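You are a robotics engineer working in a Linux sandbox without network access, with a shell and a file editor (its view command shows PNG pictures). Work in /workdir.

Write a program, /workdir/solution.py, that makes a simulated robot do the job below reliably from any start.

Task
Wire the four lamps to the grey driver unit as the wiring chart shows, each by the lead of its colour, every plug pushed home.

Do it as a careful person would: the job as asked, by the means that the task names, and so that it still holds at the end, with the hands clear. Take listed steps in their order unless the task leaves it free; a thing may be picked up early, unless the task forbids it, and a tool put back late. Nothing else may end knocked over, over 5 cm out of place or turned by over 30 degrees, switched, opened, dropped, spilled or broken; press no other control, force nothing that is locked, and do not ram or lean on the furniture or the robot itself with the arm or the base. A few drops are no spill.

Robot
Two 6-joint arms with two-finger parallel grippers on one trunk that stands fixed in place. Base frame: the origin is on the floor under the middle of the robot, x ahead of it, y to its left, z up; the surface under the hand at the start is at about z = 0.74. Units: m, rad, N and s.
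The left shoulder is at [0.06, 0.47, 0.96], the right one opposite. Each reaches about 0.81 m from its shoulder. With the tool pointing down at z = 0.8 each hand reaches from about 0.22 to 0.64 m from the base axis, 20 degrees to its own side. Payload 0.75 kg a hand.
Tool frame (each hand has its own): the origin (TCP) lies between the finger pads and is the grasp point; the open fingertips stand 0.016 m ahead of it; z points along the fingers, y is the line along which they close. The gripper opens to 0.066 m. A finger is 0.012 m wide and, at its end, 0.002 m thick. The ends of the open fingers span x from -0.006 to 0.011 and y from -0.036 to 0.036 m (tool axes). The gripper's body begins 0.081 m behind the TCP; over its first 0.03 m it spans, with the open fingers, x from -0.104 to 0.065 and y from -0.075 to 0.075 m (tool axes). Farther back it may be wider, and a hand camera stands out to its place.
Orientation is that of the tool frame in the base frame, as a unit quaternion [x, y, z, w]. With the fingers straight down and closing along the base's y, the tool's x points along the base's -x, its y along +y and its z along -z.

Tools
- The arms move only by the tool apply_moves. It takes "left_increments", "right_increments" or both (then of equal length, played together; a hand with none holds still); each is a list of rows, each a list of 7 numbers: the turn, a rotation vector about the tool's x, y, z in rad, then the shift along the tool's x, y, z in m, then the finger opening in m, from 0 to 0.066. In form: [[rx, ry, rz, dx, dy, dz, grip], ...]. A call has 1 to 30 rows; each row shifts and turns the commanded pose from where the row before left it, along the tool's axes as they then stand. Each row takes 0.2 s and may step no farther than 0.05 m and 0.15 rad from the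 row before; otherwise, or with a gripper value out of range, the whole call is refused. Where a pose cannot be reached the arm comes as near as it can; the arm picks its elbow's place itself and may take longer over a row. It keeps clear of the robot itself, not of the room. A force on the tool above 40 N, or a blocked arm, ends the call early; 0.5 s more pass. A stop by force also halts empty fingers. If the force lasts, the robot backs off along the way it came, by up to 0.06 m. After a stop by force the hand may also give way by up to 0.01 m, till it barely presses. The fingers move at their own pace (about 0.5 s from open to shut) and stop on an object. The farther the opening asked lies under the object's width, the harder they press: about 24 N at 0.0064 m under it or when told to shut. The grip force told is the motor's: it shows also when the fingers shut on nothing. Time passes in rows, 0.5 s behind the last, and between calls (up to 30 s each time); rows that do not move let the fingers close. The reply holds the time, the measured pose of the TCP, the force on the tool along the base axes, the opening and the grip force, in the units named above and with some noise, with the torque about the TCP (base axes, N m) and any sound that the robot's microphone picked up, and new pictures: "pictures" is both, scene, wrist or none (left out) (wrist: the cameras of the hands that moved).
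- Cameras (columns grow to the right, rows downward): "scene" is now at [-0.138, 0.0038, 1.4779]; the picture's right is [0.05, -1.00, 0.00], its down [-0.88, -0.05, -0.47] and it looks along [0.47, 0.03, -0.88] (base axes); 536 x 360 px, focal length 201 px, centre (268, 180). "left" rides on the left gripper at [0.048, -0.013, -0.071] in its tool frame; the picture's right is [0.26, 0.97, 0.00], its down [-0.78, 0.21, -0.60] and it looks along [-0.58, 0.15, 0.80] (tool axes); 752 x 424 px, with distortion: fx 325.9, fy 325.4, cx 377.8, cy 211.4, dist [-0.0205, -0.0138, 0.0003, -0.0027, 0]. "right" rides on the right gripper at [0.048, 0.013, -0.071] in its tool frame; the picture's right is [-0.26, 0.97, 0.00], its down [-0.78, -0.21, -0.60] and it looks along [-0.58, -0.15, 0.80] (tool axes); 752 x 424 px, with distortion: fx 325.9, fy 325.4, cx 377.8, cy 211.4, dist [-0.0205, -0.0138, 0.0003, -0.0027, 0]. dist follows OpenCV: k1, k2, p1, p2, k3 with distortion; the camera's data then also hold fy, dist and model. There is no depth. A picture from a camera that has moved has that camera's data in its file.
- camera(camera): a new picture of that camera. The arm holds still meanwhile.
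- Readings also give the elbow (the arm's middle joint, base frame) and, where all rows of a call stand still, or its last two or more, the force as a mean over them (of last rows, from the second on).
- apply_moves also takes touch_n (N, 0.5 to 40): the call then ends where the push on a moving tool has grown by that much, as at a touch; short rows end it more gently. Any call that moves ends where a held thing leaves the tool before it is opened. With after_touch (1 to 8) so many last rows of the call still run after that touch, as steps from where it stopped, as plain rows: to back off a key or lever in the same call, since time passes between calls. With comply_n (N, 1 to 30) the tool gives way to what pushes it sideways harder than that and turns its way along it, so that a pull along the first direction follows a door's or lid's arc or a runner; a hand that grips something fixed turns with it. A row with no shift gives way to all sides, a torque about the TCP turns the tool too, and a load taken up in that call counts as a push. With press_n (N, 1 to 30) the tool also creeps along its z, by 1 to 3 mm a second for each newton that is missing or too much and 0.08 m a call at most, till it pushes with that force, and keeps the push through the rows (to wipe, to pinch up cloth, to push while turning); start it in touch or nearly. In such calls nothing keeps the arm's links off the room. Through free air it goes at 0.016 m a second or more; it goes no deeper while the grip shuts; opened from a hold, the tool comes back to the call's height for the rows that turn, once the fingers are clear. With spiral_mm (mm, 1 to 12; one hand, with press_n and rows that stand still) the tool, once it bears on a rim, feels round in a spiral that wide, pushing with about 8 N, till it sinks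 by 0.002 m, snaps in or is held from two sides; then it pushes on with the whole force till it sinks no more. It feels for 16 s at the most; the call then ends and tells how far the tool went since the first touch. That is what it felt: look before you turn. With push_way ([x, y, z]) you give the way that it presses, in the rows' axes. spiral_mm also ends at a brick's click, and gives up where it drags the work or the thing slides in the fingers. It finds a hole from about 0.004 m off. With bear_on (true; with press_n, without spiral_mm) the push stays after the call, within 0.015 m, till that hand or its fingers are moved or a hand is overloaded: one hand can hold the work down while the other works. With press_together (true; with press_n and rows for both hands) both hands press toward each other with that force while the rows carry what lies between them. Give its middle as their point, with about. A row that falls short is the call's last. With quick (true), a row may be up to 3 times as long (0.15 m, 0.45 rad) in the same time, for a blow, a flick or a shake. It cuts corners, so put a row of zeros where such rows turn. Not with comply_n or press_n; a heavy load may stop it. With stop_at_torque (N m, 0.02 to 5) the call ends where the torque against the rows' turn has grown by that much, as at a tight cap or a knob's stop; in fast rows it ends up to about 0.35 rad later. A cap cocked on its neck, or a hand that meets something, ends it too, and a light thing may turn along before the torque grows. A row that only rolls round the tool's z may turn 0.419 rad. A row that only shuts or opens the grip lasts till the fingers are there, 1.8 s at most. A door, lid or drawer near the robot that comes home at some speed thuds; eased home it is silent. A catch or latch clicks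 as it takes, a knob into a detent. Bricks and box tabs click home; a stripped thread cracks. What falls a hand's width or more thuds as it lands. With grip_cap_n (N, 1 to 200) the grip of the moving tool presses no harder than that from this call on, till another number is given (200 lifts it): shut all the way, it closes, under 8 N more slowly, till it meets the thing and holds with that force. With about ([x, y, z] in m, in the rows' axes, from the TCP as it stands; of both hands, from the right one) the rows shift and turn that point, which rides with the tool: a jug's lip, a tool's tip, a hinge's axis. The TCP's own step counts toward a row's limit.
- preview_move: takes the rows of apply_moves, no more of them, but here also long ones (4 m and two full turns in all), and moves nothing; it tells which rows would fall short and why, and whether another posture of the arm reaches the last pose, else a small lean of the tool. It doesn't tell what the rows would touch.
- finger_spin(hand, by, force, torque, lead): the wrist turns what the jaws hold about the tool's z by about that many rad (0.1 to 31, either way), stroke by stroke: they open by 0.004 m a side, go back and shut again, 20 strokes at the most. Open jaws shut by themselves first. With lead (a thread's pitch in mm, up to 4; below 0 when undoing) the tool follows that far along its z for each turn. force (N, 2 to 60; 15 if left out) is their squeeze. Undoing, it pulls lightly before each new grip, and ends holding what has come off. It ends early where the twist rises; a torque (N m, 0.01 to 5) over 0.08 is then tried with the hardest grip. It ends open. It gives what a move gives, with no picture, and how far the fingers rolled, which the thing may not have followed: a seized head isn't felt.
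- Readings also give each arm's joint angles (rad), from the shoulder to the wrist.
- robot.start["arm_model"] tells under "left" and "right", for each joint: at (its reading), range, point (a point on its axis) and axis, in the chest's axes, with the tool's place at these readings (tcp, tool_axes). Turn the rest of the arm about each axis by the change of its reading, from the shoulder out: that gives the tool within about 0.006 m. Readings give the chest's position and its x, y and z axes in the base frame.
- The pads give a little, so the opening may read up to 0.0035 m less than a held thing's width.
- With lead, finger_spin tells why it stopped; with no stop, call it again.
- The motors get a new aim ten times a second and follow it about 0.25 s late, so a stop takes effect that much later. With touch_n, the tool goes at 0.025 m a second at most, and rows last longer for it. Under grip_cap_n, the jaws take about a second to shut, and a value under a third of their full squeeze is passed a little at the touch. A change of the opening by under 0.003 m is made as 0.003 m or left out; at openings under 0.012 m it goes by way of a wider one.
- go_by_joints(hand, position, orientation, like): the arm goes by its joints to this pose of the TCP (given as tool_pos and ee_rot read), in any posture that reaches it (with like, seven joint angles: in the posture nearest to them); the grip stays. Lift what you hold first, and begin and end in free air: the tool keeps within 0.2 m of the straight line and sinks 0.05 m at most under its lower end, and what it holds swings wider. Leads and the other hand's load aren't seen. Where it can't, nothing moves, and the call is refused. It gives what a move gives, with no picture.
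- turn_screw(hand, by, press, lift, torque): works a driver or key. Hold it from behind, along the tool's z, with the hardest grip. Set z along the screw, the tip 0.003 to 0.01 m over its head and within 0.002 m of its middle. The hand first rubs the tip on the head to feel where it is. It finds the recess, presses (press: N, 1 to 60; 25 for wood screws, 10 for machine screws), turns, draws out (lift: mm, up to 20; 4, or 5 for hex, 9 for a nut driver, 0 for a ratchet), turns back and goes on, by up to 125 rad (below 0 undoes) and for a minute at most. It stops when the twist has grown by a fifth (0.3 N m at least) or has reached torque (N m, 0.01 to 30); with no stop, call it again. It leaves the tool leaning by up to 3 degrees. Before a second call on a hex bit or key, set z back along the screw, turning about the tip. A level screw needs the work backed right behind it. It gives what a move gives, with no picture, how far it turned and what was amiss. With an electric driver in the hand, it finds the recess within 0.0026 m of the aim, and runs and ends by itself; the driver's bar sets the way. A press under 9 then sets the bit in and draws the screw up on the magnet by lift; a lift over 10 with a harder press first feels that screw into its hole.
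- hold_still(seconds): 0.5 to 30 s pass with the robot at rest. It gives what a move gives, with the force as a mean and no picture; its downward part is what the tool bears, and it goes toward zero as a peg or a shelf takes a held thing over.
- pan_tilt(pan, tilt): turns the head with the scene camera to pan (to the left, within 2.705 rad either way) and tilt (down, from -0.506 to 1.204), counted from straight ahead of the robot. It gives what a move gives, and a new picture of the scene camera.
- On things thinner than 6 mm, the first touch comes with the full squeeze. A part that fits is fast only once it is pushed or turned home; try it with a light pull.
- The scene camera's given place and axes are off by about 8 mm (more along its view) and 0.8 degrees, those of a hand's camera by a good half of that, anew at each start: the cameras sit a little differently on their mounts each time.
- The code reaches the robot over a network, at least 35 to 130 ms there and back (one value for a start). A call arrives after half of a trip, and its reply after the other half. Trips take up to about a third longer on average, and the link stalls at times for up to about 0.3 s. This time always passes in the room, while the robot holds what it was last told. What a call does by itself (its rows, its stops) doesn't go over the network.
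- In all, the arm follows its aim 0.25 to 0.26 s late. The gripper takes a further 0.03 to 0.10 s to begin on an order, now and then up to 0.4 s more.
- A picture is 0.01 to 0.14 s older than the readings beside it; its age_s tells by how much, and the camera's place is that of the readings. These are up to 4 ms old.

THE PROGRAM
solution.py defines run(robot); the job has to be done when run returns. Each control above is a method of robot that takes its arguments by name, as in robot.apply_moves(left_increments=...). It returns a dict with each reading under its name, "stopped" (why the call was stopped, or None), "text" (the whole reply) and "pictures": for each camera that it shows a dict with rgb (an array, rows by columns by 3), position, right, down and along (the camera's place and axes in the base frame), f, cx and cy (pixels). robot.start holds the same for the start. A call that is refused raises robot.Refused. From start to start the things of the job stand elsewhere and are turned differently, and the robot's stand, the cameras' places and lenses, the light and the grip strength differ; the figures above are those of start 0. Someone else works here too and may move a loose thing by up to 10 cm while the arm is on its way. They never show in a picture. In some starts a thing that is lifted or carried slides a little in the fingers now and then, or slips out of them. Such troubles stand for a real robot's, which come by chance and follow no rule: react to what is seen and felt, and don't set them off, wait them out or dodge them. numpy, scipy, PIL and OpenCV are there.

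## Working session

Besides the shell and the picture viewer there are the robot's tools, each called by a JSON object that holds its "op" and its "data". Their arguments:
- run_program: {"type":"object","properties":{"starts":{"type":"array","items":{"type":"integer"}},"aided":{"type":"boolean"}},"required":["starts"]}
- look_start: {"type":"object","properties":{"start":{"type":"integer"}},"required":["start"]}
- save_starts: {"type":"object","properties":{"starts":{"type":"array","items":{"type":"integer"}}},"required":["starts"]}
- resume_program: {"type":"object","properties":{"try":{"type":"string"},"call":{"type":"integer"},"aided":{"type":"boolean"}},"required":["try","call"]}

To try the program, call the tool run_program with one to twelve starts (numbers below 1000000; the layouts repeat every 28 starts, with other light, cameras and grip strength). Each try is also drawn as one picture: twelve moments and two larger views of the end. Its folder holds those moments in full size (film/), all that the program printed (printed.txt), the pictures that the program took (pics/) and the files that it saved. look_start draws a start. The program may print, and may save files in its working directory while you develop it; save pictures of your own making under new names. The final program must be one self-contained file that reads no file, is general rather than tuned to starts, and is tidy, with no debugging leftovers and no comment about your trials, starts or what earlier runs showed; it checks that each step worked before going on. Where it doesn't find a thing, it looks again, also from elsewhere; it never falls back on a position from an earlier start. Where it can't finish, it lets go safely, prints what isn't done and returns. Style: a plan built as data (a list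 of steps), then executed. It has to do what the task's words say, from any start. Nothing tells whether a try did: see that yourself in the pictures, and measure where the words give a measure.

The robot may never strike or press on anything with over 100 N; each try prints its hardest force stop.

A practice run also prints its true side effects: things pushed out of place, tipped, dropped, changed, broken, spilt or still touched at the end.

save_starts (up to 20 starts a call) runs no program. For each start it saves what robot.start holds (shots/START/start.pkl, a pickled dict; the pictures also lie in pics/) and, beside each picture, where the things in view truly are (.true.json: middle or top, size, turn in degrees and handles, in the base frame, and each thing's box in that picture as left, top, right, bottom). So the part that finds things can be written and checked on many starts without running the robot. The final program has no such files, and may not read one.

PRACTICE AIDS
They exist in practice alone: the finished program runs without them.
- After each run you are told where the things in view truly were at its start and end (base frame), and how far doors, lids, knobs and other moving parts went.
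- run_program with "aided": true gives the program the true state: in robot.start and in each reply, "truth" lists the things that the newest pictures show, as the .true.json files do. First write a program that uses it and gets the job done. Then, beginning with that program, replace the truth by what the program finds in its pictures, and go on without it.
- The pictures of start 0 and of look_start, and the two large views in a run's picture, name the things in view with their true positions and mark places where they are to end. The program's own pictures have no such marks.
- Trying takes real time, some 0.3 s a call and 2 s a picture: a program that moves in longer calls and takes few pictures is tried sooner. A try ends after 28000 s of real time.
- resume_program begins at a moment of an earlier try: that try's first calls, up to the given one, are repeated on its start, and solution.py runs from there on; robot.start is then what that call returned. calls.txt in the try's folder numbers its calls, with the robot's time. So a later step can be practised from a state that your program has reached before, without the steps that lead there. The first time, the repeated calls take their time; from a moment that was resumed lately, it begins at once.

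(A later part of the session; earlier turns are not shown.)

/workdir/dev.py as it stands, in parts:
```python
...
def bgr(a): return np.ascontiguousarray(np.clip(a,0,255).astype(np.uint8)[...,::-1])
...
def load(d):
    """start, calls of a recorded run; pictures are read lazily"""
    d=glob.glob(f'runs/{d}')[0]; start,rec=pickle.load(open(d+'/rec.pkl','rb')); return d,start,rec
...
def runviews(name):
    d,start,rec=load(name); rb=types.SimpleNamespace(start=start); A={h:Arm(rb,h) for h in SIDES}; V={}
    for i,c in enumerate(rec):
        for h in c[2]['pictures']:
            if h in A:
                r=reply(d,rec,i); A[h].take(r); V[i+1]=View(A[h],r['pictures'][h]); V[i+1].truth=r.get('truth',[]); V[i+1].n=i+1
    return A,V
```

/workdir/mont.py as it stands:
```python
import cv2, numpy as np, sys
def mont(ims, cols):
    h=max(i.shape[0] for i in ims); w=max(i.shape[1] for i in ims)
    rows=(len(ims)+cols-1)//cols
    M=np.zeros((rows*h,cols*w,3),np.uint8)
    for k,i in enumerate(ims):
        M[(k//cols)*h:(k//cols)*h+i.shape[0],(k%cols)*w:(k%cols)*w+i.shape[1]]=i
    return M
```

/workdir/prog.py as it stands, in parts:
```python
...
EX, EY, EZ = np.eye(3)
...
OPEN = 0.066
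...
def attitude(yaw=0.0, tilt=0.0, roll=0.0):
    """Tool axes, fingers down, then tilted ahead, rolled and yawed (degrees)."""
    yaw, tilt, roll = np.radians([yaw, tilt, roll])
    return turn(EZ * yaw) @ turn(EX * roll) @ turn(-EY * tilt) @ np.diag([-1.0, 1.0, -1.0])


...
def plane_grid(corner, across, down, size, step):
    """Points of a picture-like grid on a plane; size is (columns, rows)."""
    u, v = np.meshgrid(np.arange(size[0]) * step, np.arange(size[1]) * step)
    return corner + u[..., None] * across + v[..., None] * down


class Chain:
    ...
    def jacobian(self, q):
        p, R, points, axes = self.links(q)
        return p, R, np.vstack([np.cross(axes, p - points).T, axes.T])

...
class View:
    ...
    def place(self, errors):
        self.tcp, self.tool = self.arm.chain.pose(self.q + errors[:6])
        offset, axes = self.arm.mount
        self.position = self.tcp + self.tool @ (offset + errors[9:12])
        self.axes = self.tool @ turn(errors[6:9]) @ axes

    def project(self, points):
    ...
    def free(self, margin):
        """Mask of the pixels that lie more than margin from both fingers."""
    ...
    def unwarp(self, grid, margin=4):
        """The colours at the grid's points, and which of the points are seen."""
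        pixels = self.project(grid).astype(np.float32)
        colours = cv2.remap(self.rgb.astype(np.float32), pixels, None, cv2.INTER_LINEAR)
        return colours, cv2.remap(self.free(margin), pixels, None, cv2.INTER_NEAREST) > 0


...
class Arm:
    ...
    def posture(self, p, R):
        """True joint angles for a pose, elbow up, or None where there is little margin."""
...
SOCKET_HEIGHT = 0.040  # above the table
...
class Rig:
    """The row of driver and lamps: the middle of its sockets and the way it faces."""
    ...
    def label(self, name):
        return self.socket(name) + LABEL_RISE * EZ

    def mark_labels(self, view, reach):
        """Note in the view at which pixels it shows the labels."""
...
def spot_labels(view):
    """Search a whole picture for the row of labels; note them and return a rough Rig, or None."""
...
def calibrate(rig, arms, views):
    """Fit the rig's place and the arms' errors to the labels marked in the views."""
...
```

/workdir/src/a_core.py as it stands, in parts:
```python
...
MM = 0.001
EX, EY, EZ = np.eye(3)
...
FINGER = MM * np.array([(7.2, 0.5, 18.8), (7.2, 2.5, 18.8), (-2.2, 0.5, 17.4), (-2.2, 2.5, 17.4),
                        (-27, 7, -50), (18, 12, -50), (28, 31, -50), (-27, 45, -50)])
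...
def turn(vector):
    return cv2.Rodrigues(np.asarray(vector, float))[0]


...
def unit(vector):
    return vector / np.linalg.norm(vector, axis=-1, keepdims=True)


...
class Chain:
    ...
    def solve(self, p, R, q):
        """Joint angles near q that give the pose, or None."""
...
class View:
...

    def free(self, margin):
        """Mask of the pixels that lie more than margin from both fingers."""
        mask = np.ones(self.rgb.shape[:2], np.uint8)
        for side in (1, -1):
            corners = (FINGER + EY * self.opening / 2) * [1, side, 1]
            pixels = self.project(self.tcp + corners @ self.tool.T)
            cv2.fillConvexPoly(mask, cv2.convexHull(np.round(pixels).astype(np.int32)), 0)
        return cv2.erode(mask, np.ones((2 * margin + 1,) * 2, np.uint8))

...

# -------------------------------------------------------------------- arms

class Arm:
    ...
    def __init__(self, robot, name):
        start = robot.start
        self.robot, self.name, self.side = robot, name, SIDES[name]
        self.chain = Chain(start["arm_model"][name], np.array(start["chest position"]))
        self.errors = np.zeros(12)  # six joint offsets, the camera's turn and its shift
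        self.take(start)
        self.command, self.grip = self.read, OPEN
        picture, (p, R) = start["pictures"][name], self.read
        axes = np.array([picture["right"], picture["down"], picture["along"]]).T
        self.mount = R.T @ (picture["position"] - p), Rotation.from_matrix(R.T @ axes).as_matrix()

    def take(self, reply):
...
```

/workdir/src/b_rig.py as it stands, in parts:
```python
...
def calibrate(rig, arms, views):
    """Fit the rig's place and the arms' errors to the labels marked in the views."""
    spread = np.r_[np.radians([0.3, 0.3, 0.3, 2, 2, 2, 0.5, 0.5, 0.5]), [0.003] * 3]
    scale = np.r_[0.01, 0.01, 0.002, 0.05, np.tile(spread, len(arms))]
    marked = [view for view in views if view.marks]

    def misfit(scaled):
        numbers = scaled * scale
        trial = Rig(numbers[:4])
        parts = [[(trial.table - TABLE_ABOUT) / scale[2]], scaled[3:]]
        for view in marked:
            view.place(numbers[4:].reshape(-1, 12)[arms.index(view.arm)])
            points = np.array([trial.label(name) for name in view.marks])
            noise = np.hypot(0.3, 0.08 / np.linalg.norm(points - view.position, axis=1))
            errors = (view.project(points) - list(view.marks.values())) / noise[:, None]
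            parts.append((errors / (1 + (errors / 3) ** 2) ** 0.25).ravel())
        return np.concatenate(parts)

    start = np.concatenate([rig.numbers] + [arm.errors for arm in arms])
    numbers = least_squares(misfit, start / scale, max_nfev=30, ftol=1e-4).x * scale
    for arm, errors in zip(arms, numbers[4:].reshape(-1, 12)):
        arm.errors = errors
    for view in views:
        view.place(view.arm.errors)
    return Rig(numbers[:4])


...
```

```bash
cd /workdir && cat >> dev.py <<'E'
def calibrated(name):
    import os
    A,V=runviews(name); arms=list(A.values()); d=glob.glob(f'runs/{name}')[0]
    if os.path.exists(d+'/cal.pkl'):
        n,E,M=pickle.load(open(d+'/cal.pkl','rb')); rig=Rig(n)
        for h in A: A[h].errors=E[h]
        for k,v in V.items(): v.marks=M[k]; v.place(v.arm.errors)
        return A,V,rig
    txt=open(d+'/out.txt').read().split('\n'); ks=[int(l[1:l.index(']')]) for l in txt if ' cal ' in l or 'first' in l]; rig=None; used=[]
    for k in ks:
        v=V[k]; v.place(v.arm.errors)
        if rig is None: rig=spot_labels(v)
        else: rig.mark_labels(v,0.025 if not v.arm.errors.any() else 0.012)
        used.append(v); rig=calibrate(rig,arms,used)
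    for v in used: rig.mark_labels(v,0.003)
    rig=calibrate(rig,arms,list(V.values()))
    pickle.dump((rig.numbers,{h:A[h].errors for h in A},{k:v.marks for k,v in V.items()}),open(d+'/cal.pkl','wb'))
    return A,V,rig
RUNS=['013*','015_start15','015_start21','015_start24']
E
cat > t4.py <<'E'
from dev import *
np.set_printoptions(precision=2)
for name in RUNS:
    A,V,rig=calibrated(name); arms=list(A.values()); U=[v for v in V.values() if v.marks]
    print(name,rig.numbers*1e3,sum(len(v.marks) for v in U))
    for v in U:
        p,R,J=v.arm.chain.jacobian(v.q); v.tau=-(J[:3].T+np.cross(J[3:].T,-R[:,2]*0.11))[:,2]; v.f0=v.focal.copy(); v.c0=v.centre.copy(); v.l0=list(v.lens)
    for mode in ('','f','fck','g','fckg','fckgs'):
        sp=np.r_[np.radians([.6,.4,.4,2.5,2,2,.5,.5,.5]),[.003]*3,.01*('f' in mode),[3.*('c' in mode)]*2,.01*('k' in mode),np.array([0,.04,.04,.04,.04,0])*('g' in mode),[.002*('s' in mode)]*3]
        def res(x,raw=False):
            r=Rig(rig.numbers+x[:4]*[.01,.01,.002,.05]); E=x[4:].reshape(2,-1)*sp; o=[]
            for v in U:
                e=E[arms.index(v.arm)]; ee=e[:12].copy(); ee[:6]+=e[16:22]*v.tau; v.place(ee); v.position=v.position+e[22:25]; v.focal=v.f0*(1+e[12]); v.centre=v.c0+e[13:15]; v.lens=[v.l0[0]+e[15]]+v.l0[1:]
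                o.append(v.project(np.array([r.label(n) for n in v.marks]))-list(v.marks.values()))
            o=np.concatenate(o)
            if raw: return o,r,E
            return np.r_[o.ravel()/.35,x[2:]]
        x=least_squares(res,np.r_[np.zeros(4),np.concatenate([np.r_[a.errors/sp[:12],np.zeros(13)] for a in arms])],loss='soft_l1',f_scale=2,max_nfev=15).x
        o,r,E=res(x,True); print('  %6s'%mode,'rms',np.sqrt((o**2).mean(0)),'mad',1.48*np.median(abs(o),0),r.numbers*1e3,*[np.r_[e[12]*100,e[13:15],e[15]*100,np.degrees(e[17:21])] for e in E if mode=='fckg'])
E
python t4.py
```

```text
013* [502.68 136.65 779.6    1.08] 72
         rms [0.32 0.2 ] mad [0.31 0.21] [502.64 136.5  779.4    0.8 ]
       f rms [0.32 0.2 ] mad [0.32 0.19] [502.6  136.54 779.41   0.82]
     fck rms [0.29 0.2 ] mad [0.34 0.21] [502.57 136.65 779.45  -0.15]
       g rms [0.31 0.2 ] mad [0.3  0.18] [502.83 136.54 778.95   0.87]
    fckg rms [0.28 0.2 ] mad [0.33 0.21] [502.7  136.85 779.11  -0.01] [-0.18 -0.85  0.45 -0.14 -0.14  0.09  0.29 -0.03] [-0.09 -1.68 -2.29  0.08 -0.15 -0.42  0.    1.13]
   fckgs rms [0.27 0.2 ] mad [0.27 0.2 ] [502.82 137.51 779.24   2.17]
015_start15 [497.18 -67.42 782.19   1.  ] 90
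         rms [0.33 0.28] mad [0.34 0.27] [497.15 -67.22 782.31   1.04]
       f rms [0.33 0.28] mad [0.34 0.28] [497.19 -67.21 782.3    1.06]
     fck rms [0.32 0.25] mad [0.31 0.27] [496.94 -67.33 782.51   0.21]
       g rms [0.32 0.23] mad [0.29 0.21] [497.11 -67.65 781.86   1.28]
    fckg rms [0.29 0.21] mad [0.3  0.17] [496.91 -67.65 782.16   0.63] [ 0.16  0.53 -1.02 -0.08 -0.49  0.45  1.19 -0.24] [ 0.37 -1.84 -0.87  0.06 -0.45  0.08  1.   -2.31]
   fckgs rms [0.25 0.19] mad [0.22 0.17] [497.43 -68.35 782.16  -2.  ]
015_start21 [502.46 -15.29 781.73   2.22] 90
         rms [0.41 0.3 ] mad [0.43 0.31] [502.58 -15.16 781.71   2.19]
       f rms [0.41 0.28] mad [0.4  0.29] [502.55 -14.88 781.72   2.27]
     fck rms [0.38 0.28] mad [0.36 0.27] [502.75 -14.74 781.54   2.55]
       g rms [0.37 0.24] mad [0.34 0.23] [502.23 -14.84 783.53   1.73]
    fckg rms [0.35 0.24] mad [0.31 0.23] [502.37 -14.48 783.12   2.04] [-0.19  0.95  0.17 -0.19  0.32 -0.45 -2.23 -3.68] [ 0.21  0.04  1.29 -0.2   0.19 -0.54  0.31 -0.96]
   fckgs rms [0.33 0.22] mad [0.27 0.23] [501.87 -14.86 782.73   1.25]
015_start24 [507.23  -9.23 782.23   8.44] 46
         rms [0.39 0.28] mad [0.35 0.25] [506.7   -9.46 782.52   7.66]
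       f rms [0.39 0.27] mad [0.33 0.27] [506.81  -9.53 782.54   7.8 ]
     fck rms [0.38 0.27] mad [0.36 0.24] [506.8   -9.45 782.31   7.61]
       g rms [0.37 0.26] mad [0.31 0.25] [507.35  -9.53 781.68   8.66]
    fckg rms [0.37 0.25] mad [0.36 0.21] [507.48  -9.61 781.61   8.72] [ 0.22 -0.27  0.67  0.04 -0.21  0.77 -0.13  1.11] [ 0.02 -0.12 -0.02  0.01 -0.24 -0.16 -0.02  0.  ]
   fckgs rms [0.37 0.25] mad [0.36 0.21] [507.51  -9.72 781.87   8.7 ]
```

```bash
cd /workdir && cat > t5.py <<'E'
from dev import *
ims=[]
for name in RUNS[1:3]:
    A,V,rig=calibrated(name); txt=open(glob.glob('runs/'+name)[0]+'/out.txt').read().split('\n')
    ks=[int(l[1:l.index(']')]) for l in txt if 'survey' in l]
    G=plane_grid(np.array([0.56,rig.middle[1]+0.42,rig.table+0.006]),-EY,-EX,(840,400),0.001)
    for k in (ks[0],ks[1],ks[2],ks[4]):
        c,seen=V[k].unwarp(G); c[~seen]*=0.3; ims.append(cv2.resize(bgr(c*1.2),None,fx=.7,fy=.7,interpolation=cv2.INTER_AREA))
cv2.imwrite('v/a.png',mont([ims[i] for i in (0,1,2,4,5,7)],3))
A,V,rig=calibrated(RUNS[3]); print({k:''.join(v.marks) for k,v in V.items()})
E
python t5.py
```

```text
{3: '12ABCD', 5: '12ABCD', 7: '1ABCD', 9: '2A', 11: 'ABC34', 13: '2', 15: '12A', 17: '2ABC', 19: '12', 21: '2', 23: '2', 25: '2AB', 27: '12ABCD', 29: '', 31: '', 33: '', 35: '', 37: '', 39: '', 43: '', 45: '', 47: '', 49: '', 51: '', 53: '', 55: '', 57: '', 59: '', 61: '', 63: '3', 65: '', 67: '', 69: '', 71: '', 73: '', 75: '', 77: '', 79: ''}
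```

View /workdir/v/a.png

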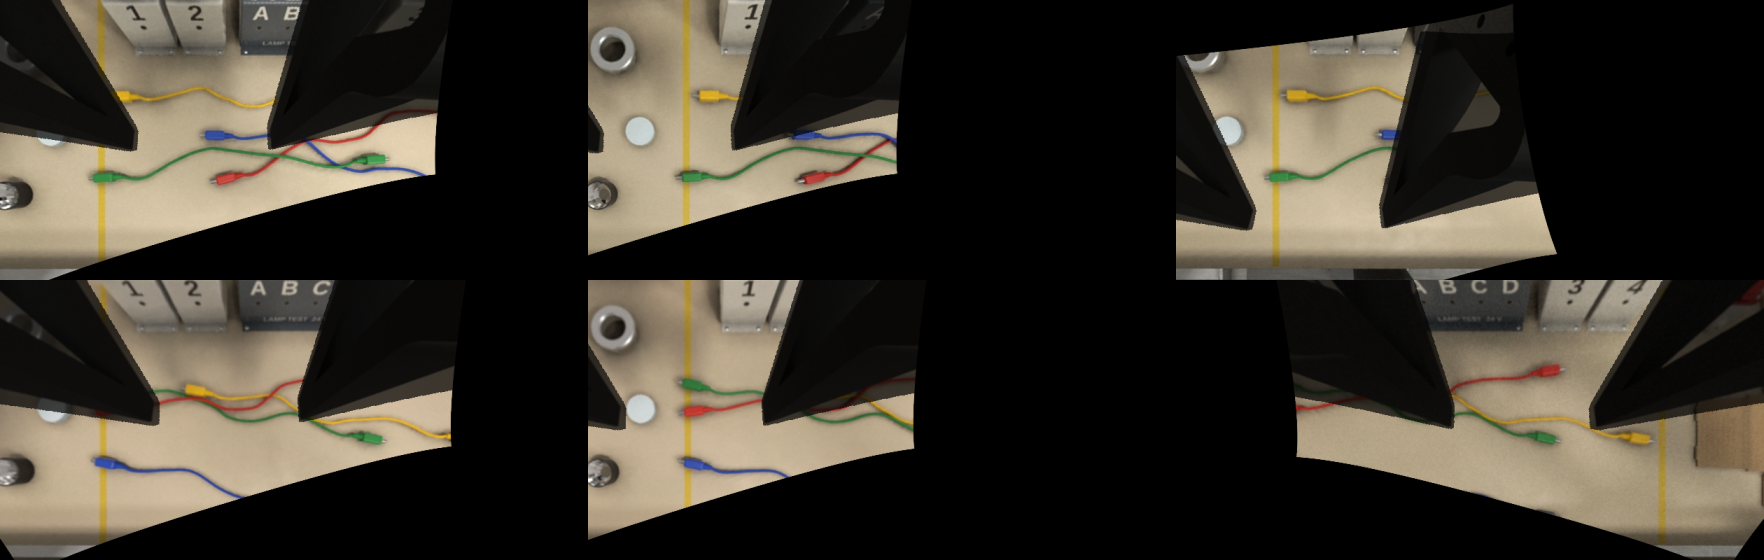

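```bash
cd /workdir && sed -i "s/        if rig is None: rig=spot_labels(v)/        if not any(u.arm is v.arm for u in used): r=spot_labels(v); rig=rig or r/" dev.py && rm runs/01[35]*/cal.pkl && cat > t6.py <<'E'
from dev import *
import json
np.set_printoptions(precision=2)
# colours from all 28 start pictures: blobs found by hue near the true plug places
rows={c:[] for c in ('red','yellow','green','blue','table','tape')}
for name in RUNS:
    A,V,rig=calibrated(name); txt=open(glob.glob('runs/'+name)[0]+'/out.txt').read().split('\n')
    for k in [int(l[1:l.index(']')]) for l in txt if 'survey' in l]:
        v=V[k]; G=plane_grid(np.array([0.46,rig.middle[1]+0.25,rig.table]),-EY,-EX,(100,50),0.005); c,seen=v.unwarp(G); T=np.median(c[seen],0); rows['table'].append(T)
        def add(n,p):
            c,seen=v.unwarp(plane_grid(np.array(p)+[.001,.001,0],-EY,-EX,(3,3),0.001))
            if seen.all(): rows[n].append(np.median(c.reshape(-1,3),0)/T)
        for t in v.truth:
            if t['name'].endswith('plug'): add(t['name'].split()[0],t['centre'])
        for s in (1,-1):
            for x in (0.25,0.33,0.45):
                c,seen=v.unwarp(plane_grid(np.array([x,rig.middle[1]+s*0.275+0.02,rig.table]),-EY,-EX,(40,3),0.001))
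                if seen.all():
                    c=c.mean(0); j=(c[:,2]/c[:,0]).argmin(); rows['tape'].append(c[j]/T)
    print(name,rig.numbers*1e3)
for n,r in rows.items():
    r=np.array(r); hsv=cv2.cvtColor(r[None].astype(np.float32),cv2.COLOR_RGB2HSV)[0]; hsv[:,0]=(hsv[:,0]+60)%360-60
    print(n,len(r),np.median(r,0),'hue',np.percentile(hsv[:,0],[2,10,50,90,98]),'sat',np.percentile(hsv[:,1],[2,10,50,90,98]),'val',np.percentile(hsv[:,2],[2,50,98]))
# coverage
a=A['left']; v=[u for u in V.values() if u.arm is a][0]; v.opening=OPEN; a.errors=np.zeros(12)
G=plane_grid(np.array([0.52,0.46,0.746]),-EY,-EX,(93,35),0.01); C={}
for x,y,z,yaw,tilt in itertools.product((.29,.33,.37),(0,.06,.12,.18,.24,.3),(.98,1.03),(-15,0,15),(-35,-25,-15,-5)):
    p=np.array([x,y,z]); q=a.posture(p,attitude(yaw,tilt))
    if q is None: continue
    v.q=q; v.place(a.errors); d=G-v.position; n=np.linalg.norm(d,axis=2); quality=(-d[...,2]/n)**2*np.minimum(1,.36/n)
    C[x,y,z,yaw,tilt]=v.unwarp(G,14)[1]*quality
for cnt in (2,3):
    best=[]
    for rs in range(6):
        K=list(C); rng=np.random.default_rng(rs); S=[K[i] for i in rng.integers(len(K),size=cnt)]
        def val(S): m=np.max([C[k] for k in S],0); m=np.maximum(m,m[:,::-1]); return np.sqrt(m).mean(),(m==0).mean(),np.percentile(m,3)
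        for it in range(3):
            for j in range(cnt): S[j]=max(K,key=lambda k:val(S[:j]+[k]+S[j+1:])[0])
        best.append((val(S),S))
    print(max(best))
E
python t6.py
```

```text
013* [502.68 136.65 779.6    1.08]
015_start15 [497.17 -67.44 782.2    0.96]
015_start21 [502.46 -15.29 781.73   2.19]
015_start24 [503.11 -14.72 781.86   2.41]
red 27 [0.98 0.33 0.35] hue [-4.75 -3.38 -1.59  0.11  0.4 ] sat [0.41 0.51 0.66 0.69 0.7 ] val [0.62 0.98 1.1 ]
yellow 29 [1.1  0.95 0.25] hue [47.44 48.61 49.02 49.6  49.85] sat [0.73 0.73 0.77 0.79 0.8 ] val [0.9  1.1  1.34]
green 31 [0.31 0.72 0.44] hue [118.47 135.1  141.74 143.23 144.28] sat [0.3  0.46 0.58 0.64 0.65] val [0.58 0.72 0.82]
blue 22 [0.3  0.46 1.11] hue [226.27 227.3  228.36 229.25 229.39] sat [0.55 0.57 0.71 0.77 0.79] val [0.88 1.11 1.28]
table 32 [160.71 144.28 120.31] hue [27.49 28.98 36.6  42.53 43.9 ] sat [0.18 0.18 0.24 0.27 0.27] val [142.   160.71 198.85]
tape 64 [1.05 0.97 0.44] hue [49.25 50.82 52.2  53.03 53.27] sat [0.49 0.53 0.58 0.62 0.64] val [0.79 1.05 1.21]
((np.float64(0.898369470169259), np.float64(0.003686635944700461), np.float64(0.42023172702616207)), [(0.33, 0.3, 0.98, 15, -35), (0.33, 0.12, 1.03, -15, -25)])
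((np.float64(0.9311494647077679), np.float64(0.0), np.float64(0.6556967554865298)), [(0.33, 0.06, 0.98, 15, -35), (0.29, 0.3, 0.98, 15, -25), (0.37, 0.3, 0.98, 0, -25)])
```

```bash
cd /workdir && sed -i 's/np.radians(\[0.3, 0.3, 0.3, 2, 2, 2, 0.5, 0.5, 0.5\])/np.radians([0.7, 0.5, 0.5, 2.5, 1.5, 1.5, 0.5, 0.5, 0.4])/' src/b_rig.py && cat > t7.py <<'E'
from dev import *
ims=[]
for name in RUNS:
    A,V,rig=calibrated(name); best=[]
    for k,v in V.items():
        for t in v.truth:
            if t['name'].endswith('plug'):
                c=np.array(t['centre']); u=v.project(c); n=np.linalg.norm(c-v.position)
                if 70<u[0]<680 and 50<u[1]<370 and v.free(25)[int(u[1]),int(u[0])] and n<0.17: best.append((n,k,t['name'],u))
    best.sort(key=lambda b:b[0]); lowseen=0
    sel=[b for b in best if V[b[1]].opening<0.05][:2]+[b for b in best if V[b[1]].opening>0.05][:3]
    for n,k,nm,u in sel:
        s=326*0.035/n; M=np.array([[-s/140,0,u[0]+s],[0,-s/140,u[1]+s*0.8]]); ims.append(cv2.warpAffine(bgr(V[k].rgb*1.15),M,(280,224),flags=cv2.INTER_CUBIC|cv2.WARP_INVERSE_MAP))
cv2.imwrite('v/a.png',mont(ims,5))
E
python t7.py
```

```text
(no output)
```

View /workdir/v/a.png

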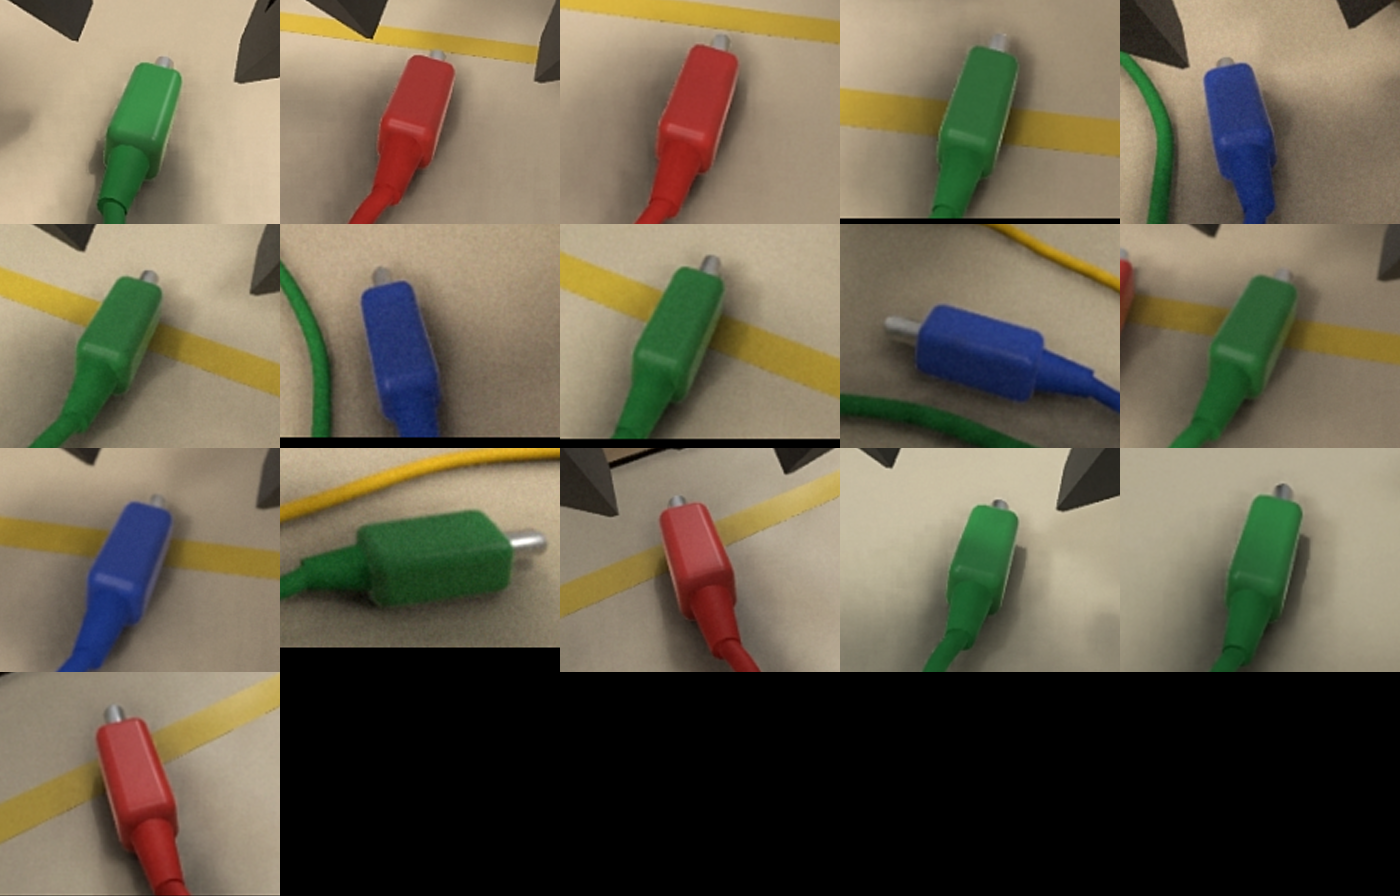

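```bash
cd /workdir && python - <<'E'
s=open('src/a_core.py').read()
a=s.index('    def free(self, margin):'); b=s.index('# -------------------------------------------------------------------- arms')
s=s[:a]+'''    def finger(self, side):
        return self.tcp + (FINGER + EY * self.opening / 2) * [1, side, 1] @ self.tool.T

    def free(self, margin, blockers=None):
        """Mask of the pixels clear of the blockers (convex point sets; both fingers if left out)."""
        mask = np.ones(self.rgb.shape[:2], np.uint8)
        for points in [self.finger(1), self.finger(-1)] if blockers is None else blockers:
            cv2.fillConvexPoly(mask, cv2.convexHull(np.round(self.project(points)).astype(np.int32)), 0)
        return cv2.erode(mask, np.ones((2 * margin + 1,) * 2, np.uint8))

    def sample(self, image, points):
        """An image of this view's size, read where the view shows a grid of points."""
        pixels = self.project(points).astype(np.float32)
        return cv2.remap(image.astype(np.float32), pixels, None, cv2.INTER_LINEAR)

    def unwarp(self, grid, margin=4):
        """The colours at the grid's points, and which of the points are seen."""
        return self.sample(self.rgb, grid), self.sample(self.free(margin), grid) > 0.99


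'''+s[b:]
s=s.replace('''        self.take(start)
''','''        self.table_colour = None  # as this arm's camera shows it
        self.take(start)
''')
open('src/a_core.py','w').write(s)
E
cat > src/c_plug.py <<'E'


# --------------------------------------------------------- leads and plugs

# The leads' colours, divided by the table's colour.
COLOURS = {"red": (0.98, 0.33, 0.35), "yellow": (1.1, 0.95, 0.25),
           "green": (0.31, 0.72, 0.44), "blue": (0.3, 0.46, 1.11)}
PLUG_HALF = 0.0065  # half the width of a plug's body
PIN_TIP = 0.025  # ahead of the plug's middle
PIN_LENGTH = 0.010


def plug_shape(front=15.0, rear=-12.0, half=6.5, radius=2.0, wide=4.5, narrow=3.2, end=-25.0):
    """Surface points of the rounded body and of the boot; x runs toward the pin."""
    ball = unit(np.array([p for p in itertools.product((0, 1, 2), repeat=3) if max(p) == 2], float))
    body = [np.array([(front + rear) / 2, 0, 0]) + np.array(signs) * (
        np.array([(front - rear) / 2, half, half]) - radius + radius * ball)
        for signs in itertools.product((1, -1), repeat=3)]
    angles = np.linspace(0, 2 * np.pi, 24, endpoint=False)
    boot = [np.c_[np.full(24, x), r * np.cos(angles), r * np.sin(angles)]
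            for x, r in ((rear, wide), (end, narrow))]
    return MM * np.concatenate(body), MM * np.concatenate(boot)


BODY, BOOT = plug_shape()


@dataclass(eq=False)
class Plug:
    colour: str
    middle: np.ndarray
    axes: np.ndarray  # columns: toward the pin, to its left, up
    match: float = 0.0  # how much of its outline the pictures bear out

    @property
    def tip(self):
        return self.middle + PIN_TIP * self.axes[:, 0]

    @property
    def heading(self):
        return np.degrees(np.arctan2(self.axes[1, 0], self.axes[0, 0]))

    def points(self, shape):
        return self.middle + shape @ self.axes.T

    def moved(self, change):
        """The plug shifted and turned along its own axes."""
        return Plug(self.colour, self.points(change[:3]), self.axes @ turn(change[3:]))


def tint(colours, name):
    """A linear measure of one lead colour: 1 on the lead, 0 on the table in any light."""
    way = np.array(COLOURS[name]) - np.mean(COLOURS[name])
    return colours @ (way / (way @ way))


def colour_shares(colours):
    """For each lead colour, how surely each pixel has it."""
    chroma = colours - colours.mean(-1, keepdims=True)
    strength = np.linalg.norm(chroma, axis=-1) + 1e-6
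    shares = {}
    for name, colour in COLOURS.items():
        alike = chroma @ unit(np.array(colour) - np.mean(colour)) / strength
        vivid = tint(colours, name) * max(colour) / (colours.max(-1) + 0.02)
        low, high = (0.72, 0.88) if name == "yellow" else (0.35, 0.6)  # the table's tape is a paler yellow
        shares[name] = (np.clip((alike - 0.85) / 0.08, 0, 1) * np.clip((vivid - low) / (high - low), 0, 1)
                        * np.clip(strength / 0.06 - 1, 0, 1)).astype(np.float32)
    return shares


class TableMap:
    """The table from above, put together from views."""

    STEP = 1.25 * MM

    def __init__(self, views, corner, size, blockers=()):
        self.corner = corner
        self.grid = plane_grid(corner, -EY, -EX, np.round(np.array(size) / self.STEP).astype(int), self.STEP)
        total, weights = 0.0, 0.0
        for view in views:
            free = view.free(4, [view.finger(1), view.finger(-1), *blockers])
            inset = cv2.distanceTransform(np.pad(free, 1), cv2.DIST_L2, 3)[1:-1, 1:-1]
            rays = view.position - self.grid
            distance = np.linalg.norm(rays, axis=2)
            weight = (view.sample(np.minimum(inset / 30, 1), self.grid) * rays[..., 2] / distance ** 2) ** 6
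            total = total + weight[..., None] * view.sample(view.rgb, self.grid) / view.arm.table_colour
            weights = weights + weight
        self.seen = weights > 1e-9
        self.colours = (total / np.maximum(weights, 1e-12)[..., None]).astype(np.float32)
        self.shares = {name: share * self.seen for name, share in colour_shares(self.colours).items()}

    def plugs(self, colour):
        """Places that look like a plug of this colour, best first."""
        others = np.max([share for name, share in self.shares.items() if name != colour], 0)
        evidence = self.shares[colour] + 0.4 * others
        left, ahead = np.meshgrid(*[np.arange(22, -23, -1) * self.STEP / MM] * 2)
        headings, scores = np.radians(np.arange(0, 360, 10)), []
        for heading in headings:
            x = ahead * np.cos(heading) + left * np.sin(heading)
            y = np.abs(left * np.cos(heading) - ahead * np.sin(heading))
            body, boot = (np.abs(x - 1.5) < 13) & (y < 6), (np.abs(x + 18) < 6) & (y < 3)
            sides, front = (np.abs(x + 2) < 20) & (np.abs(y - 11.5) < 2.5), (np.abs(x - 22) < 4) & (y < 7)
            inside = 0.8 * body / body.sum() + 0.2 * boot / boot.sum()
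            outside = 0.7 * sides / sides.sum() + 0.5 * front / front.sum()
            scores.append(cv2.filter2D(evidence, -1, inside) - cv2.filter2D(self.shares[colour], -1, outside))
        best, found = np.max(scores, 0), []
        while best.max() > 0.55 and len(found) < 4:
            row, column = np.unravel_index(best.argmax(), best.shape)
            heading = headings[np.argmax([score[row, column] for score in scores])]
            found.append(Plug(colour, self.grid[row, column].copy(), turn(EZ * heading), float(best.max())))
            cv2.circle(best, (int(column), int(row)), round(0.016 / self.STEP), 0, -1)
        return found


def outline(plug, view):
    """Points of the plug's shape on its outline in the view, with their pixels and outward normals."""
    shapes = BODY, BOOT
    projected = [view.project(plug.points(shape)).astype(np.float32) for shape in shapes]
    hulls = [cv2.convexHull(pixels, returnPoints=False)[:, 0] for pixels in projected]
    parts = []
    for shape, pixels, hull, other in zip(shapes, projected, hulls, (projected[1][hulls[1]], projected[0][hulls[0]])):
        ring = np.r_[hull, hull[0]]
        edges = np.diff(pixels[ring], axis=0)
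        run = np.r_[0, np.cumsum(np.linalg.norm(edges, axis=1))]
        at = np.arange(0, run[-1], max(2.0, run[-1] / 400))
        points = np.array([np.interp(at, run, values) for values in shape[ring].T]).T
        spots = view.project(plug.points(points))
        normals = unit(edges[np.searchsorted(run, at, "right") - 1][:, ::-1] * [1, -1])
        normals *= np.sign(np.sum(normals * (spots - pixels.mean(0)), 1))[:, None]
        keep = np.array([cv2.pointPolygonTest(other, tuple(spot), True) < -1.5 for spot in spots.tolist()], bool)
        keep &= points[:, 0] > BOOT[:, 0].min() + 1.5 * MM
        parts.append((points[keep], spots[keep], normals[keep]))
    return [np.concatenate(part) for part in zip(*parts)]


def find_edges(image, spots, normals, reach):
    """How far along each normal the colour ends, and how clear that end is (0 to 1)."""
    offsets = np.arange(-reach - 3, reach + 3.1, 0.5)
    pixels = (spots[:, None] + offsets[:, None] * normals[:, None]).astype(np.float32)
    profile = cv2.remap(image, pixels, None, cv2.INTER_LINEAR, borderMode=cv2.BORDER_REPLICATE)
    count = len(offsets) - 12
    inner, outer = (sum(profile[:, k:k + count] for k in ks) / 3 for ks in ((1, 2, 3), (9, 10, 11)))
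    merit = (inner - outer) * (1 - 0.4 * (offsets[6:-6] / reach) ** 2) - 0.3 * np.maximum(outer, 0)
    rows, best = np.arange(len(spots)), merit.argmax(1)
    inner, outer = inner[rows, best], outer[rows, best]
    fall = np.maximum(inner - outer, 1e-3)
    window = profile[rows[:, None], best[:, None] + np.arange(2, 11)]
    covered = np.clip((window - outer[:, None]) / fall[:, None], 0, 1).sum(1)
    return offsets[best + 6] + 0.5 * covered - 2.25, np.clip((fall - 0.08) / 0.2, 0, 1)


def fit_plug(guess, views, spread, held=False, start=None):
    """Fit a plug's outline to the views; spread tells how far it may lie from the guess."""
    images = [cv2.GaussianBlur(tint(view.rgb / view.arm.table_colour, guess.colour).astype(np.float32),
                               (0, 0), 0.7) for view in views]
    # A held plug lies in front of the finger that is farther from the camera.
    masks = [np.pad(view.free(2, [view.finger(-view.arm.side)] if held else None)[4:-4, 4:-4], 4)
             for view in views]
    change, match = np.zeros(6) if start is None else start.copy(), 0.0
    for reach in (9, 7, 5, 4, 3, 2.5, 2.5):
        plug, slopes, gaps, clear, count = guess.moved(change), [], [], [], 0
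        for view, image, mask in zip(views, images, masks):
            points, spots, normals = outline(plug, view)
            shown = view.sample(mask, plug.points(points)[None])[0] > 0.99 if len(points) else []
            if np.sum(shown) < 8:
                continue
            points, spots, normals, count = points[shown], spots[shown], normals[shown], count + shown.sum()
            size = np.clip(0.1 / np.linalg.norm(plug.middle - view.position), 0.5, 1)
            gap, weight = find_edges(image, spots, normals, max(2.5, round(reach * size)))
            gaps.append(gap)
            clear.append(weight)
            slopes.append(np.array([np.sum((view.project(guess.moved(change + nudge).points(points)) - spots)
                                           * normals, 1) / 0.01 for nudge in 0.01 * np.diag(spread)]).T)
        if count < 20:
            return Plug(guess.colour, plug.middle, plug.axes)
        slopes, gaps, clear = (np.concatenate(part) for part in (slopes, gaps, clear))
        step = np.zeros(6)
        for _ in range(4):
            weights = clear / (1 + ((gaps - slopes @ step) / (0.3 * reach)) ** 2) ** 2
            weighted = slopes.T * weights
            step = np.linalg.solve(weighted @ slopes + np.eye(6), weighted @ gaps - change / spread)
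        change = change + step * spread
        match = float(np.mean((clear > 0.3) * np.exp(-((gaps - slopes @ step) / 1.5) ** 2)))
    plug = guess.moved(change)
    plug.match = match
    return plug


def table_colour(views, rig):
    """The bare table's colour in the views of one camera."""
    grid = plane_grid(rig.middle + [-0.04, 0.25, -SOCKET_HEIGHT], -EY, -EX, (100, 48), 0.005)
    return np.median(np.concatenate([colours[seen] for colours, seen in
                                     (view.unwarp(grid) for view in views)]), 0)
E
cat >> dev.py <<'E'
def tagged(name,tag):
    return [(int(l[1:l.index(']')]),l) for l in open(glob.glob('runs/'+name)[0]+'/out.txt').read().split('\n') if tag in l]
def crop(plug,v,size=(280,224),half=0.035,gain=1.15,draw=True):
    u=v.project(plug.middle); s=326*half/np.linalg.norm(plug.middle-v.position); k=s/(size[0]/2); o=u+[s,s*size[1]/size[0]]
    im=cv2.warpAffine(bgr(v.rgb*gain),np.array([[-k,0,o[0]],[0,-k,o[1]]]),size,flags=cv2.INTER_CUBIC|cv2.WARP_INVERSE_MAP)
    if draw:
        for p in outline(plug,v)[1]: cv2.circle(im,tuple(np.round((o-p)/k).astype(int)),0,(255,255,255),-1)
        cv2.drawMarker(im,tuple(np.round((o-v.project(plug.tip))/k).astype(int)),(255,0,255),0,7)
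    return im
E
cat > t8.py <<'E'
from dev import *
import time
np.set_printoptions(precision=1)
ims=[]
LY=np.r_[.004,.004,.002,.08,.08,.15]
for name in RUNS:
    A,V,rig=calibrated(name); S=[V[k] for k,_ in tagged(name,'survey')]
    for a in A.values(): a.table_colour=table_colour([v for v in S if v.arm is a],rig)
    t=time.time(); M=TableMap(S,np.array([0.53,0.46,rig.table+PLUG_HALF]),(0.92,0.36)); P=[p for c in COLOURS for p in M.plugs(c)]; print(name,round(time.time()-t,1))
    T={(t['name'],tuple(t['centre'])) for v in V.values() for t in v.truth if t['name'].endswith('plug')}
    im=bgr(M.colours*150)
    for p in P:
        f=fit_plug(p,S,LY); c=min((np.array(c) for n,c in T if n.startswith(p.colour)),key=lambda c:np.linalg.norm(c-p.middle))
        print('  %6s %.2f %.2f'%(p.colour,p.match,f.match),c*1e3,(p.middle-c)*1e3,(f.middle-c)*1e3,round(p.heading),round(f.heading))
        px=lambda q:tuple(np.round((M.corner-q)[[1,0]]/M.STEP).astype(int)); cv2.arrowedLine(im,px(p.middle),px(p.middle+p.axes[:,0]*.04),(0,0,0),1)
    ims.append(im)
cv2.imwrite('v/a.png',mont(ims,2))
E
python t8.py
```

```text
013* 17.0
     red 1.00 0.93 [286. 376. 746.] [-1.   1.5  0.1] [-0.9  1.6 -1. ] 80 80
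     red 0.99 0.95 [209.   1. 747.] [-0.2  2.8 -0.9] [-0.2  1.9 -1.9] -110 -107
     red 0.99 0.36 [209.   1. 747.] [ 321.  -219.7   -0.9] [ 323.8 -222.8   -0.2] -90 -79
     red 0.88 0.28 [209.   1. 747.] [ 321.  -202.2   -0.9] [ 323.6 -205.7   -0.1] 90 79
  yellow 0.99 0.97 [448. 314. 746.] [-0.5  1.   0.1] [ 0.   1.7 -1.6] 90 89
  yellow 0.98 0.97 [447. -71. 746.] [-0.7  2.2  0.1] [-0.2  1.2 -1.7] -90 -89
  yellow 0.68 0.50 [448. 314. 746.] [  0.8 -15.2   0.1] [ 1.1 -8.7  0.1] -80 -73
  yellow 0.65 0.52 [447. -71. 746.] [ 0.5 18.5  0.1] [ 0.9 10.8 -0.3] 80 74
   green 1.00 0.95 [395. 413. 746.] [0.  2.  0.1] [ 0.1  1.2 -1.6] 80 78
   green 0.99 0.87 [321.  34. 746.] [-1.   1.   0.1] [-0.5  1.6 -2.2] -100 -100
   green 0.78 0.46 [395. 413. 746.] [ -2.5 -14.2   0.1] [ -0.7 -10.4   0.3] -90 -89
   green 0.70 0.43 [321.  34. 746.] [ 4.  17.3  0.1] [ 3.6 13.5 -1.4] 70 65
    blue 1.00 0.95 [212. 254. 746.] [-0.8  3.5  0.1] [-1.2  2.  -1. ] 90 89
    blue 1.00 0.97 [ 211. -130.  746.] [-1.   1.3  0.1] [-0.8  1.2  0. ] -100 -97
    blue 0.75 0.52 [212. 254. 746.] [  0.5 -12.7   0.1] [ 0.3 -8.1  0.3] -80 -78
    blue 0.70 0.45 [ 211. -130.  746.] [ 2.8 17.5  0.1] [ 1.9 10.9  0.4] 70 70
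015_start15 16.7
     red 0.99 0.95 [ 422. -337.  746.] [-5.7 -1.8  2.7] [-6.1 -1.6  1.5] -70 -74
     red 0.99 0.85 [312.  31. 746.] [-7.  -1.   2.7] [-6.6 -2.   0.9] 100 104
     red 0.71 0.48 [ 422. -337.  746.] [-9.5 14.5  2.7] [-7.6 10.   2.6] 90 92
     red 0.68 0.42 [ 422. -337.  746.] [108.  -76.7   2.7] [107.  -79.6   2.9] 90 88
  yellow 0.99 0.95 [429. 181. 746.] [-6.5 -2.2  2.7] [-5.3 -2.6  1. ] 90 88
  yellow 0.98 0.97 [ 426. -204.  746.] [-6.  -2.3  2.7] [-6.1 -2.   1.5] -90 -89
  yellow 0.69 0.52 [ 426. -204.  746.] [-4.7 14.   2.7] [-4.5  8.4  2.4] 80 74
  yellow 0.69 0.50 [429. 181. 746.] [ -5.2 -18.5   2.7] [ -4.4 -12.7   2.7] -80 -76
   green 0.99 0.88 [ 339. -179.  747.] [-6.5 -2.2  1.7] [-6.1 -1.8  0.5] -90 -85
   green 0.99 0.87 [313. 205. 746.] [-5.5 -1.2  2.7] [-5.9 -2.1  0.1] 90 93
   green 0.74 0.51 [ 339. -179.  747.] [-5.3 14.   1.7] [-5.8  9.3  1.7] 90 83
   green 0.73 0.49 [313. 205. 746.] [ -3.  -17.5   2.7] [ -4.2 -10.8   1.9] -80 -76
    blue 1.00 0.87 [373.  47. 746.] [-6.7 -3.2  2.7] [-5.9 -3.6  3.3] 90 87
    blue 0.98 0.94 [ 300. -329.  746.] [-6.2 -2.2  2.7] [-5.5 -2.1  1.3] -100 -96
    blue 0.71 0.50 [ 300. -329.  746.] [-2.5 14.   2.7] [-2.9  9.3  3.9] 70 72
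    blue 0.70 0.46 [373.  47. 746.] [ -5.5 -19.5   2.7] [ -4.3 -15.    1.8] -80 -79
015_start21 16.5
     red 1.00 0.42 [ 431. -127.  746.] [  99.  -234.2    2.2] [ 102.5 -233.5    2.9] 90 88
     red 1.00 0.94 [ 431. -127.  746.] [-1.  -0.5  2.2] [-2.  -0.4  3.6] -80 -81
     red 1.00 0.92 [375. 254. 746.] [-2.5 -1.5  2.2] [-1.4 -1.7  0.9] 100 97
     red 0.99 0.48 [ 431. -127.  746.] [  99.  -255.5    2.2] [ 102.1 -258.1    3.2] -90 -89
  yellow 0.97 0.87 [403. 126. 746.] [-1.8 -2.2  2.2] [-0.8 -1.8  0.3] 80 79
  yellow 0.91 0.95 [ 335. -253.  746.] [-1.3  0.5  2.2] [-0.9 -0.4  1. ] -100 -100
  yellow 0.65 0.48 [403. 126. 746.] [ -4.2 -18.5   2.2] [ -1.9 -11.8   2.8] -90 -89
  yellow 0.61 0.50 [ 335. -253.  746.] [ 3.7 16.7  2.2] [ 2.3 11.1  3.5] 70 68
   green 0.99 0.85 [ 335. -121.  746.] [ 0.  -0.3  2.2] [-0.8 -0.   3.5] -100 -101
   green 0.98 0.91 [412. 256. 746.] [-2.  -2.2  2.2] [-0.8 -1.6  0.5] 80 77
   green 0.69 0.48 [412. 256. 746.] [ -4.5 -18.5   2.2] [ -1.8 -12.7   2. ] -90 -89
   green 0.65 0.44 [ 335. -121.  746.] [ 3.7 16.   2.2] [ 3.4 10.7  2. ] 70 66
    blue 0.99 0.91 [ 221. -124.  746.] [0.3 1.5 2.2] [-0.6  0.3  3.1] -100 -102
    blue 0.99 0.89 [299. 254. 746.] [-1.5 -1.5  2.2] [-2.  -1.8 -0.1] 80 78
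    blue 0.75 0.53 [299. 254. 746.] [ -4.  -17.7   2.2] [ -2.7 -13.2   2.1] -90 -90
    blue 0.65 0.41 [ 221. -124.  746.] [ 5.3 17.7  2.2] [ 4.5 12.7  3. ] 70 64
015_start24 16.8
     red 0.99 0.95 [ 345. -283.  746.] [ 1.3 -0.8  2.4] [0.6 0.1 2.8] -100 -102
     red 0.99 0.42 [ 345. -283.  746.] [185.  -78.3   2.4] [189.4 -76.9   3.1] 90 89
     red 0.98 0.93 [434.  92. 746.] [-1.5  1.8  2.4] [ 0.3  1.3 -0.7] 80 75
     red 0.98 0.48 [ 345. -283.  746.] [185.  -98.3   2.4] [ 187.7 -100.8    3.2] -90 -81
  yellow 0.96 0.96 [ 395. -100.  747.] [1.2 1.3 1.4] [ 1.8  0.7 -1.9] -100 -103
  yellow 0.91 0.95 [494. 272. 746.] [-0.2  0.5  2.4] [-0.2  0.7  1.7] 70 74
  yellow 0.69 0.44 [ 395. -100.  747.] [ 6.2 17.5  1.4] [ 6.  12.4 -0.3] 70 62
  yellow 0.63 0.45 [494. 272. 746.] [ -4.  -15.8   2.4] [ -1.3 -10.5   2.9] -100 -88
   green 1.00 0.94 [ 432. -203.  746.] [0.5 0.5 2.4] [0.9 0.5 1.1] -70 -72
   green 0.98 0.80 [319. 166. 746.] [-0.2  1.5  2.4] [ 0.5  0.9 -1.8] 110 107
   green 0.68 0.50 [ 432. -203.  746.] [-3.2 16.8  2.4] [-0.7 10.4  1.8] 100 93
   green 0.67 0.45 [319. 166. 746.] [  6.  -14.8   2.4] [ 4.9 -9.2 -1.2] -60 -61
    blue 1.00 0.79 [239. 123. 746.] [-0.2  2.   2.4] [-0.3  1.4 -0.1] 90 90
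    blue 1.00 0.92 [ 235. -262.  746.] [ 0.  -3.   2.4] [ 0.3 -0.9  2.8] -90 -91
    blue 0.76 0.52 [ 235. -262.  746.] [ 2.5 13.3  2.4] [1.4 7.6 2.5] 80 78
    blue 0.72 0.47 [239. 123. 746.] [  2.3 -14.2   2.4] [ 0.2 -8.1  1.6] -80 -81
```

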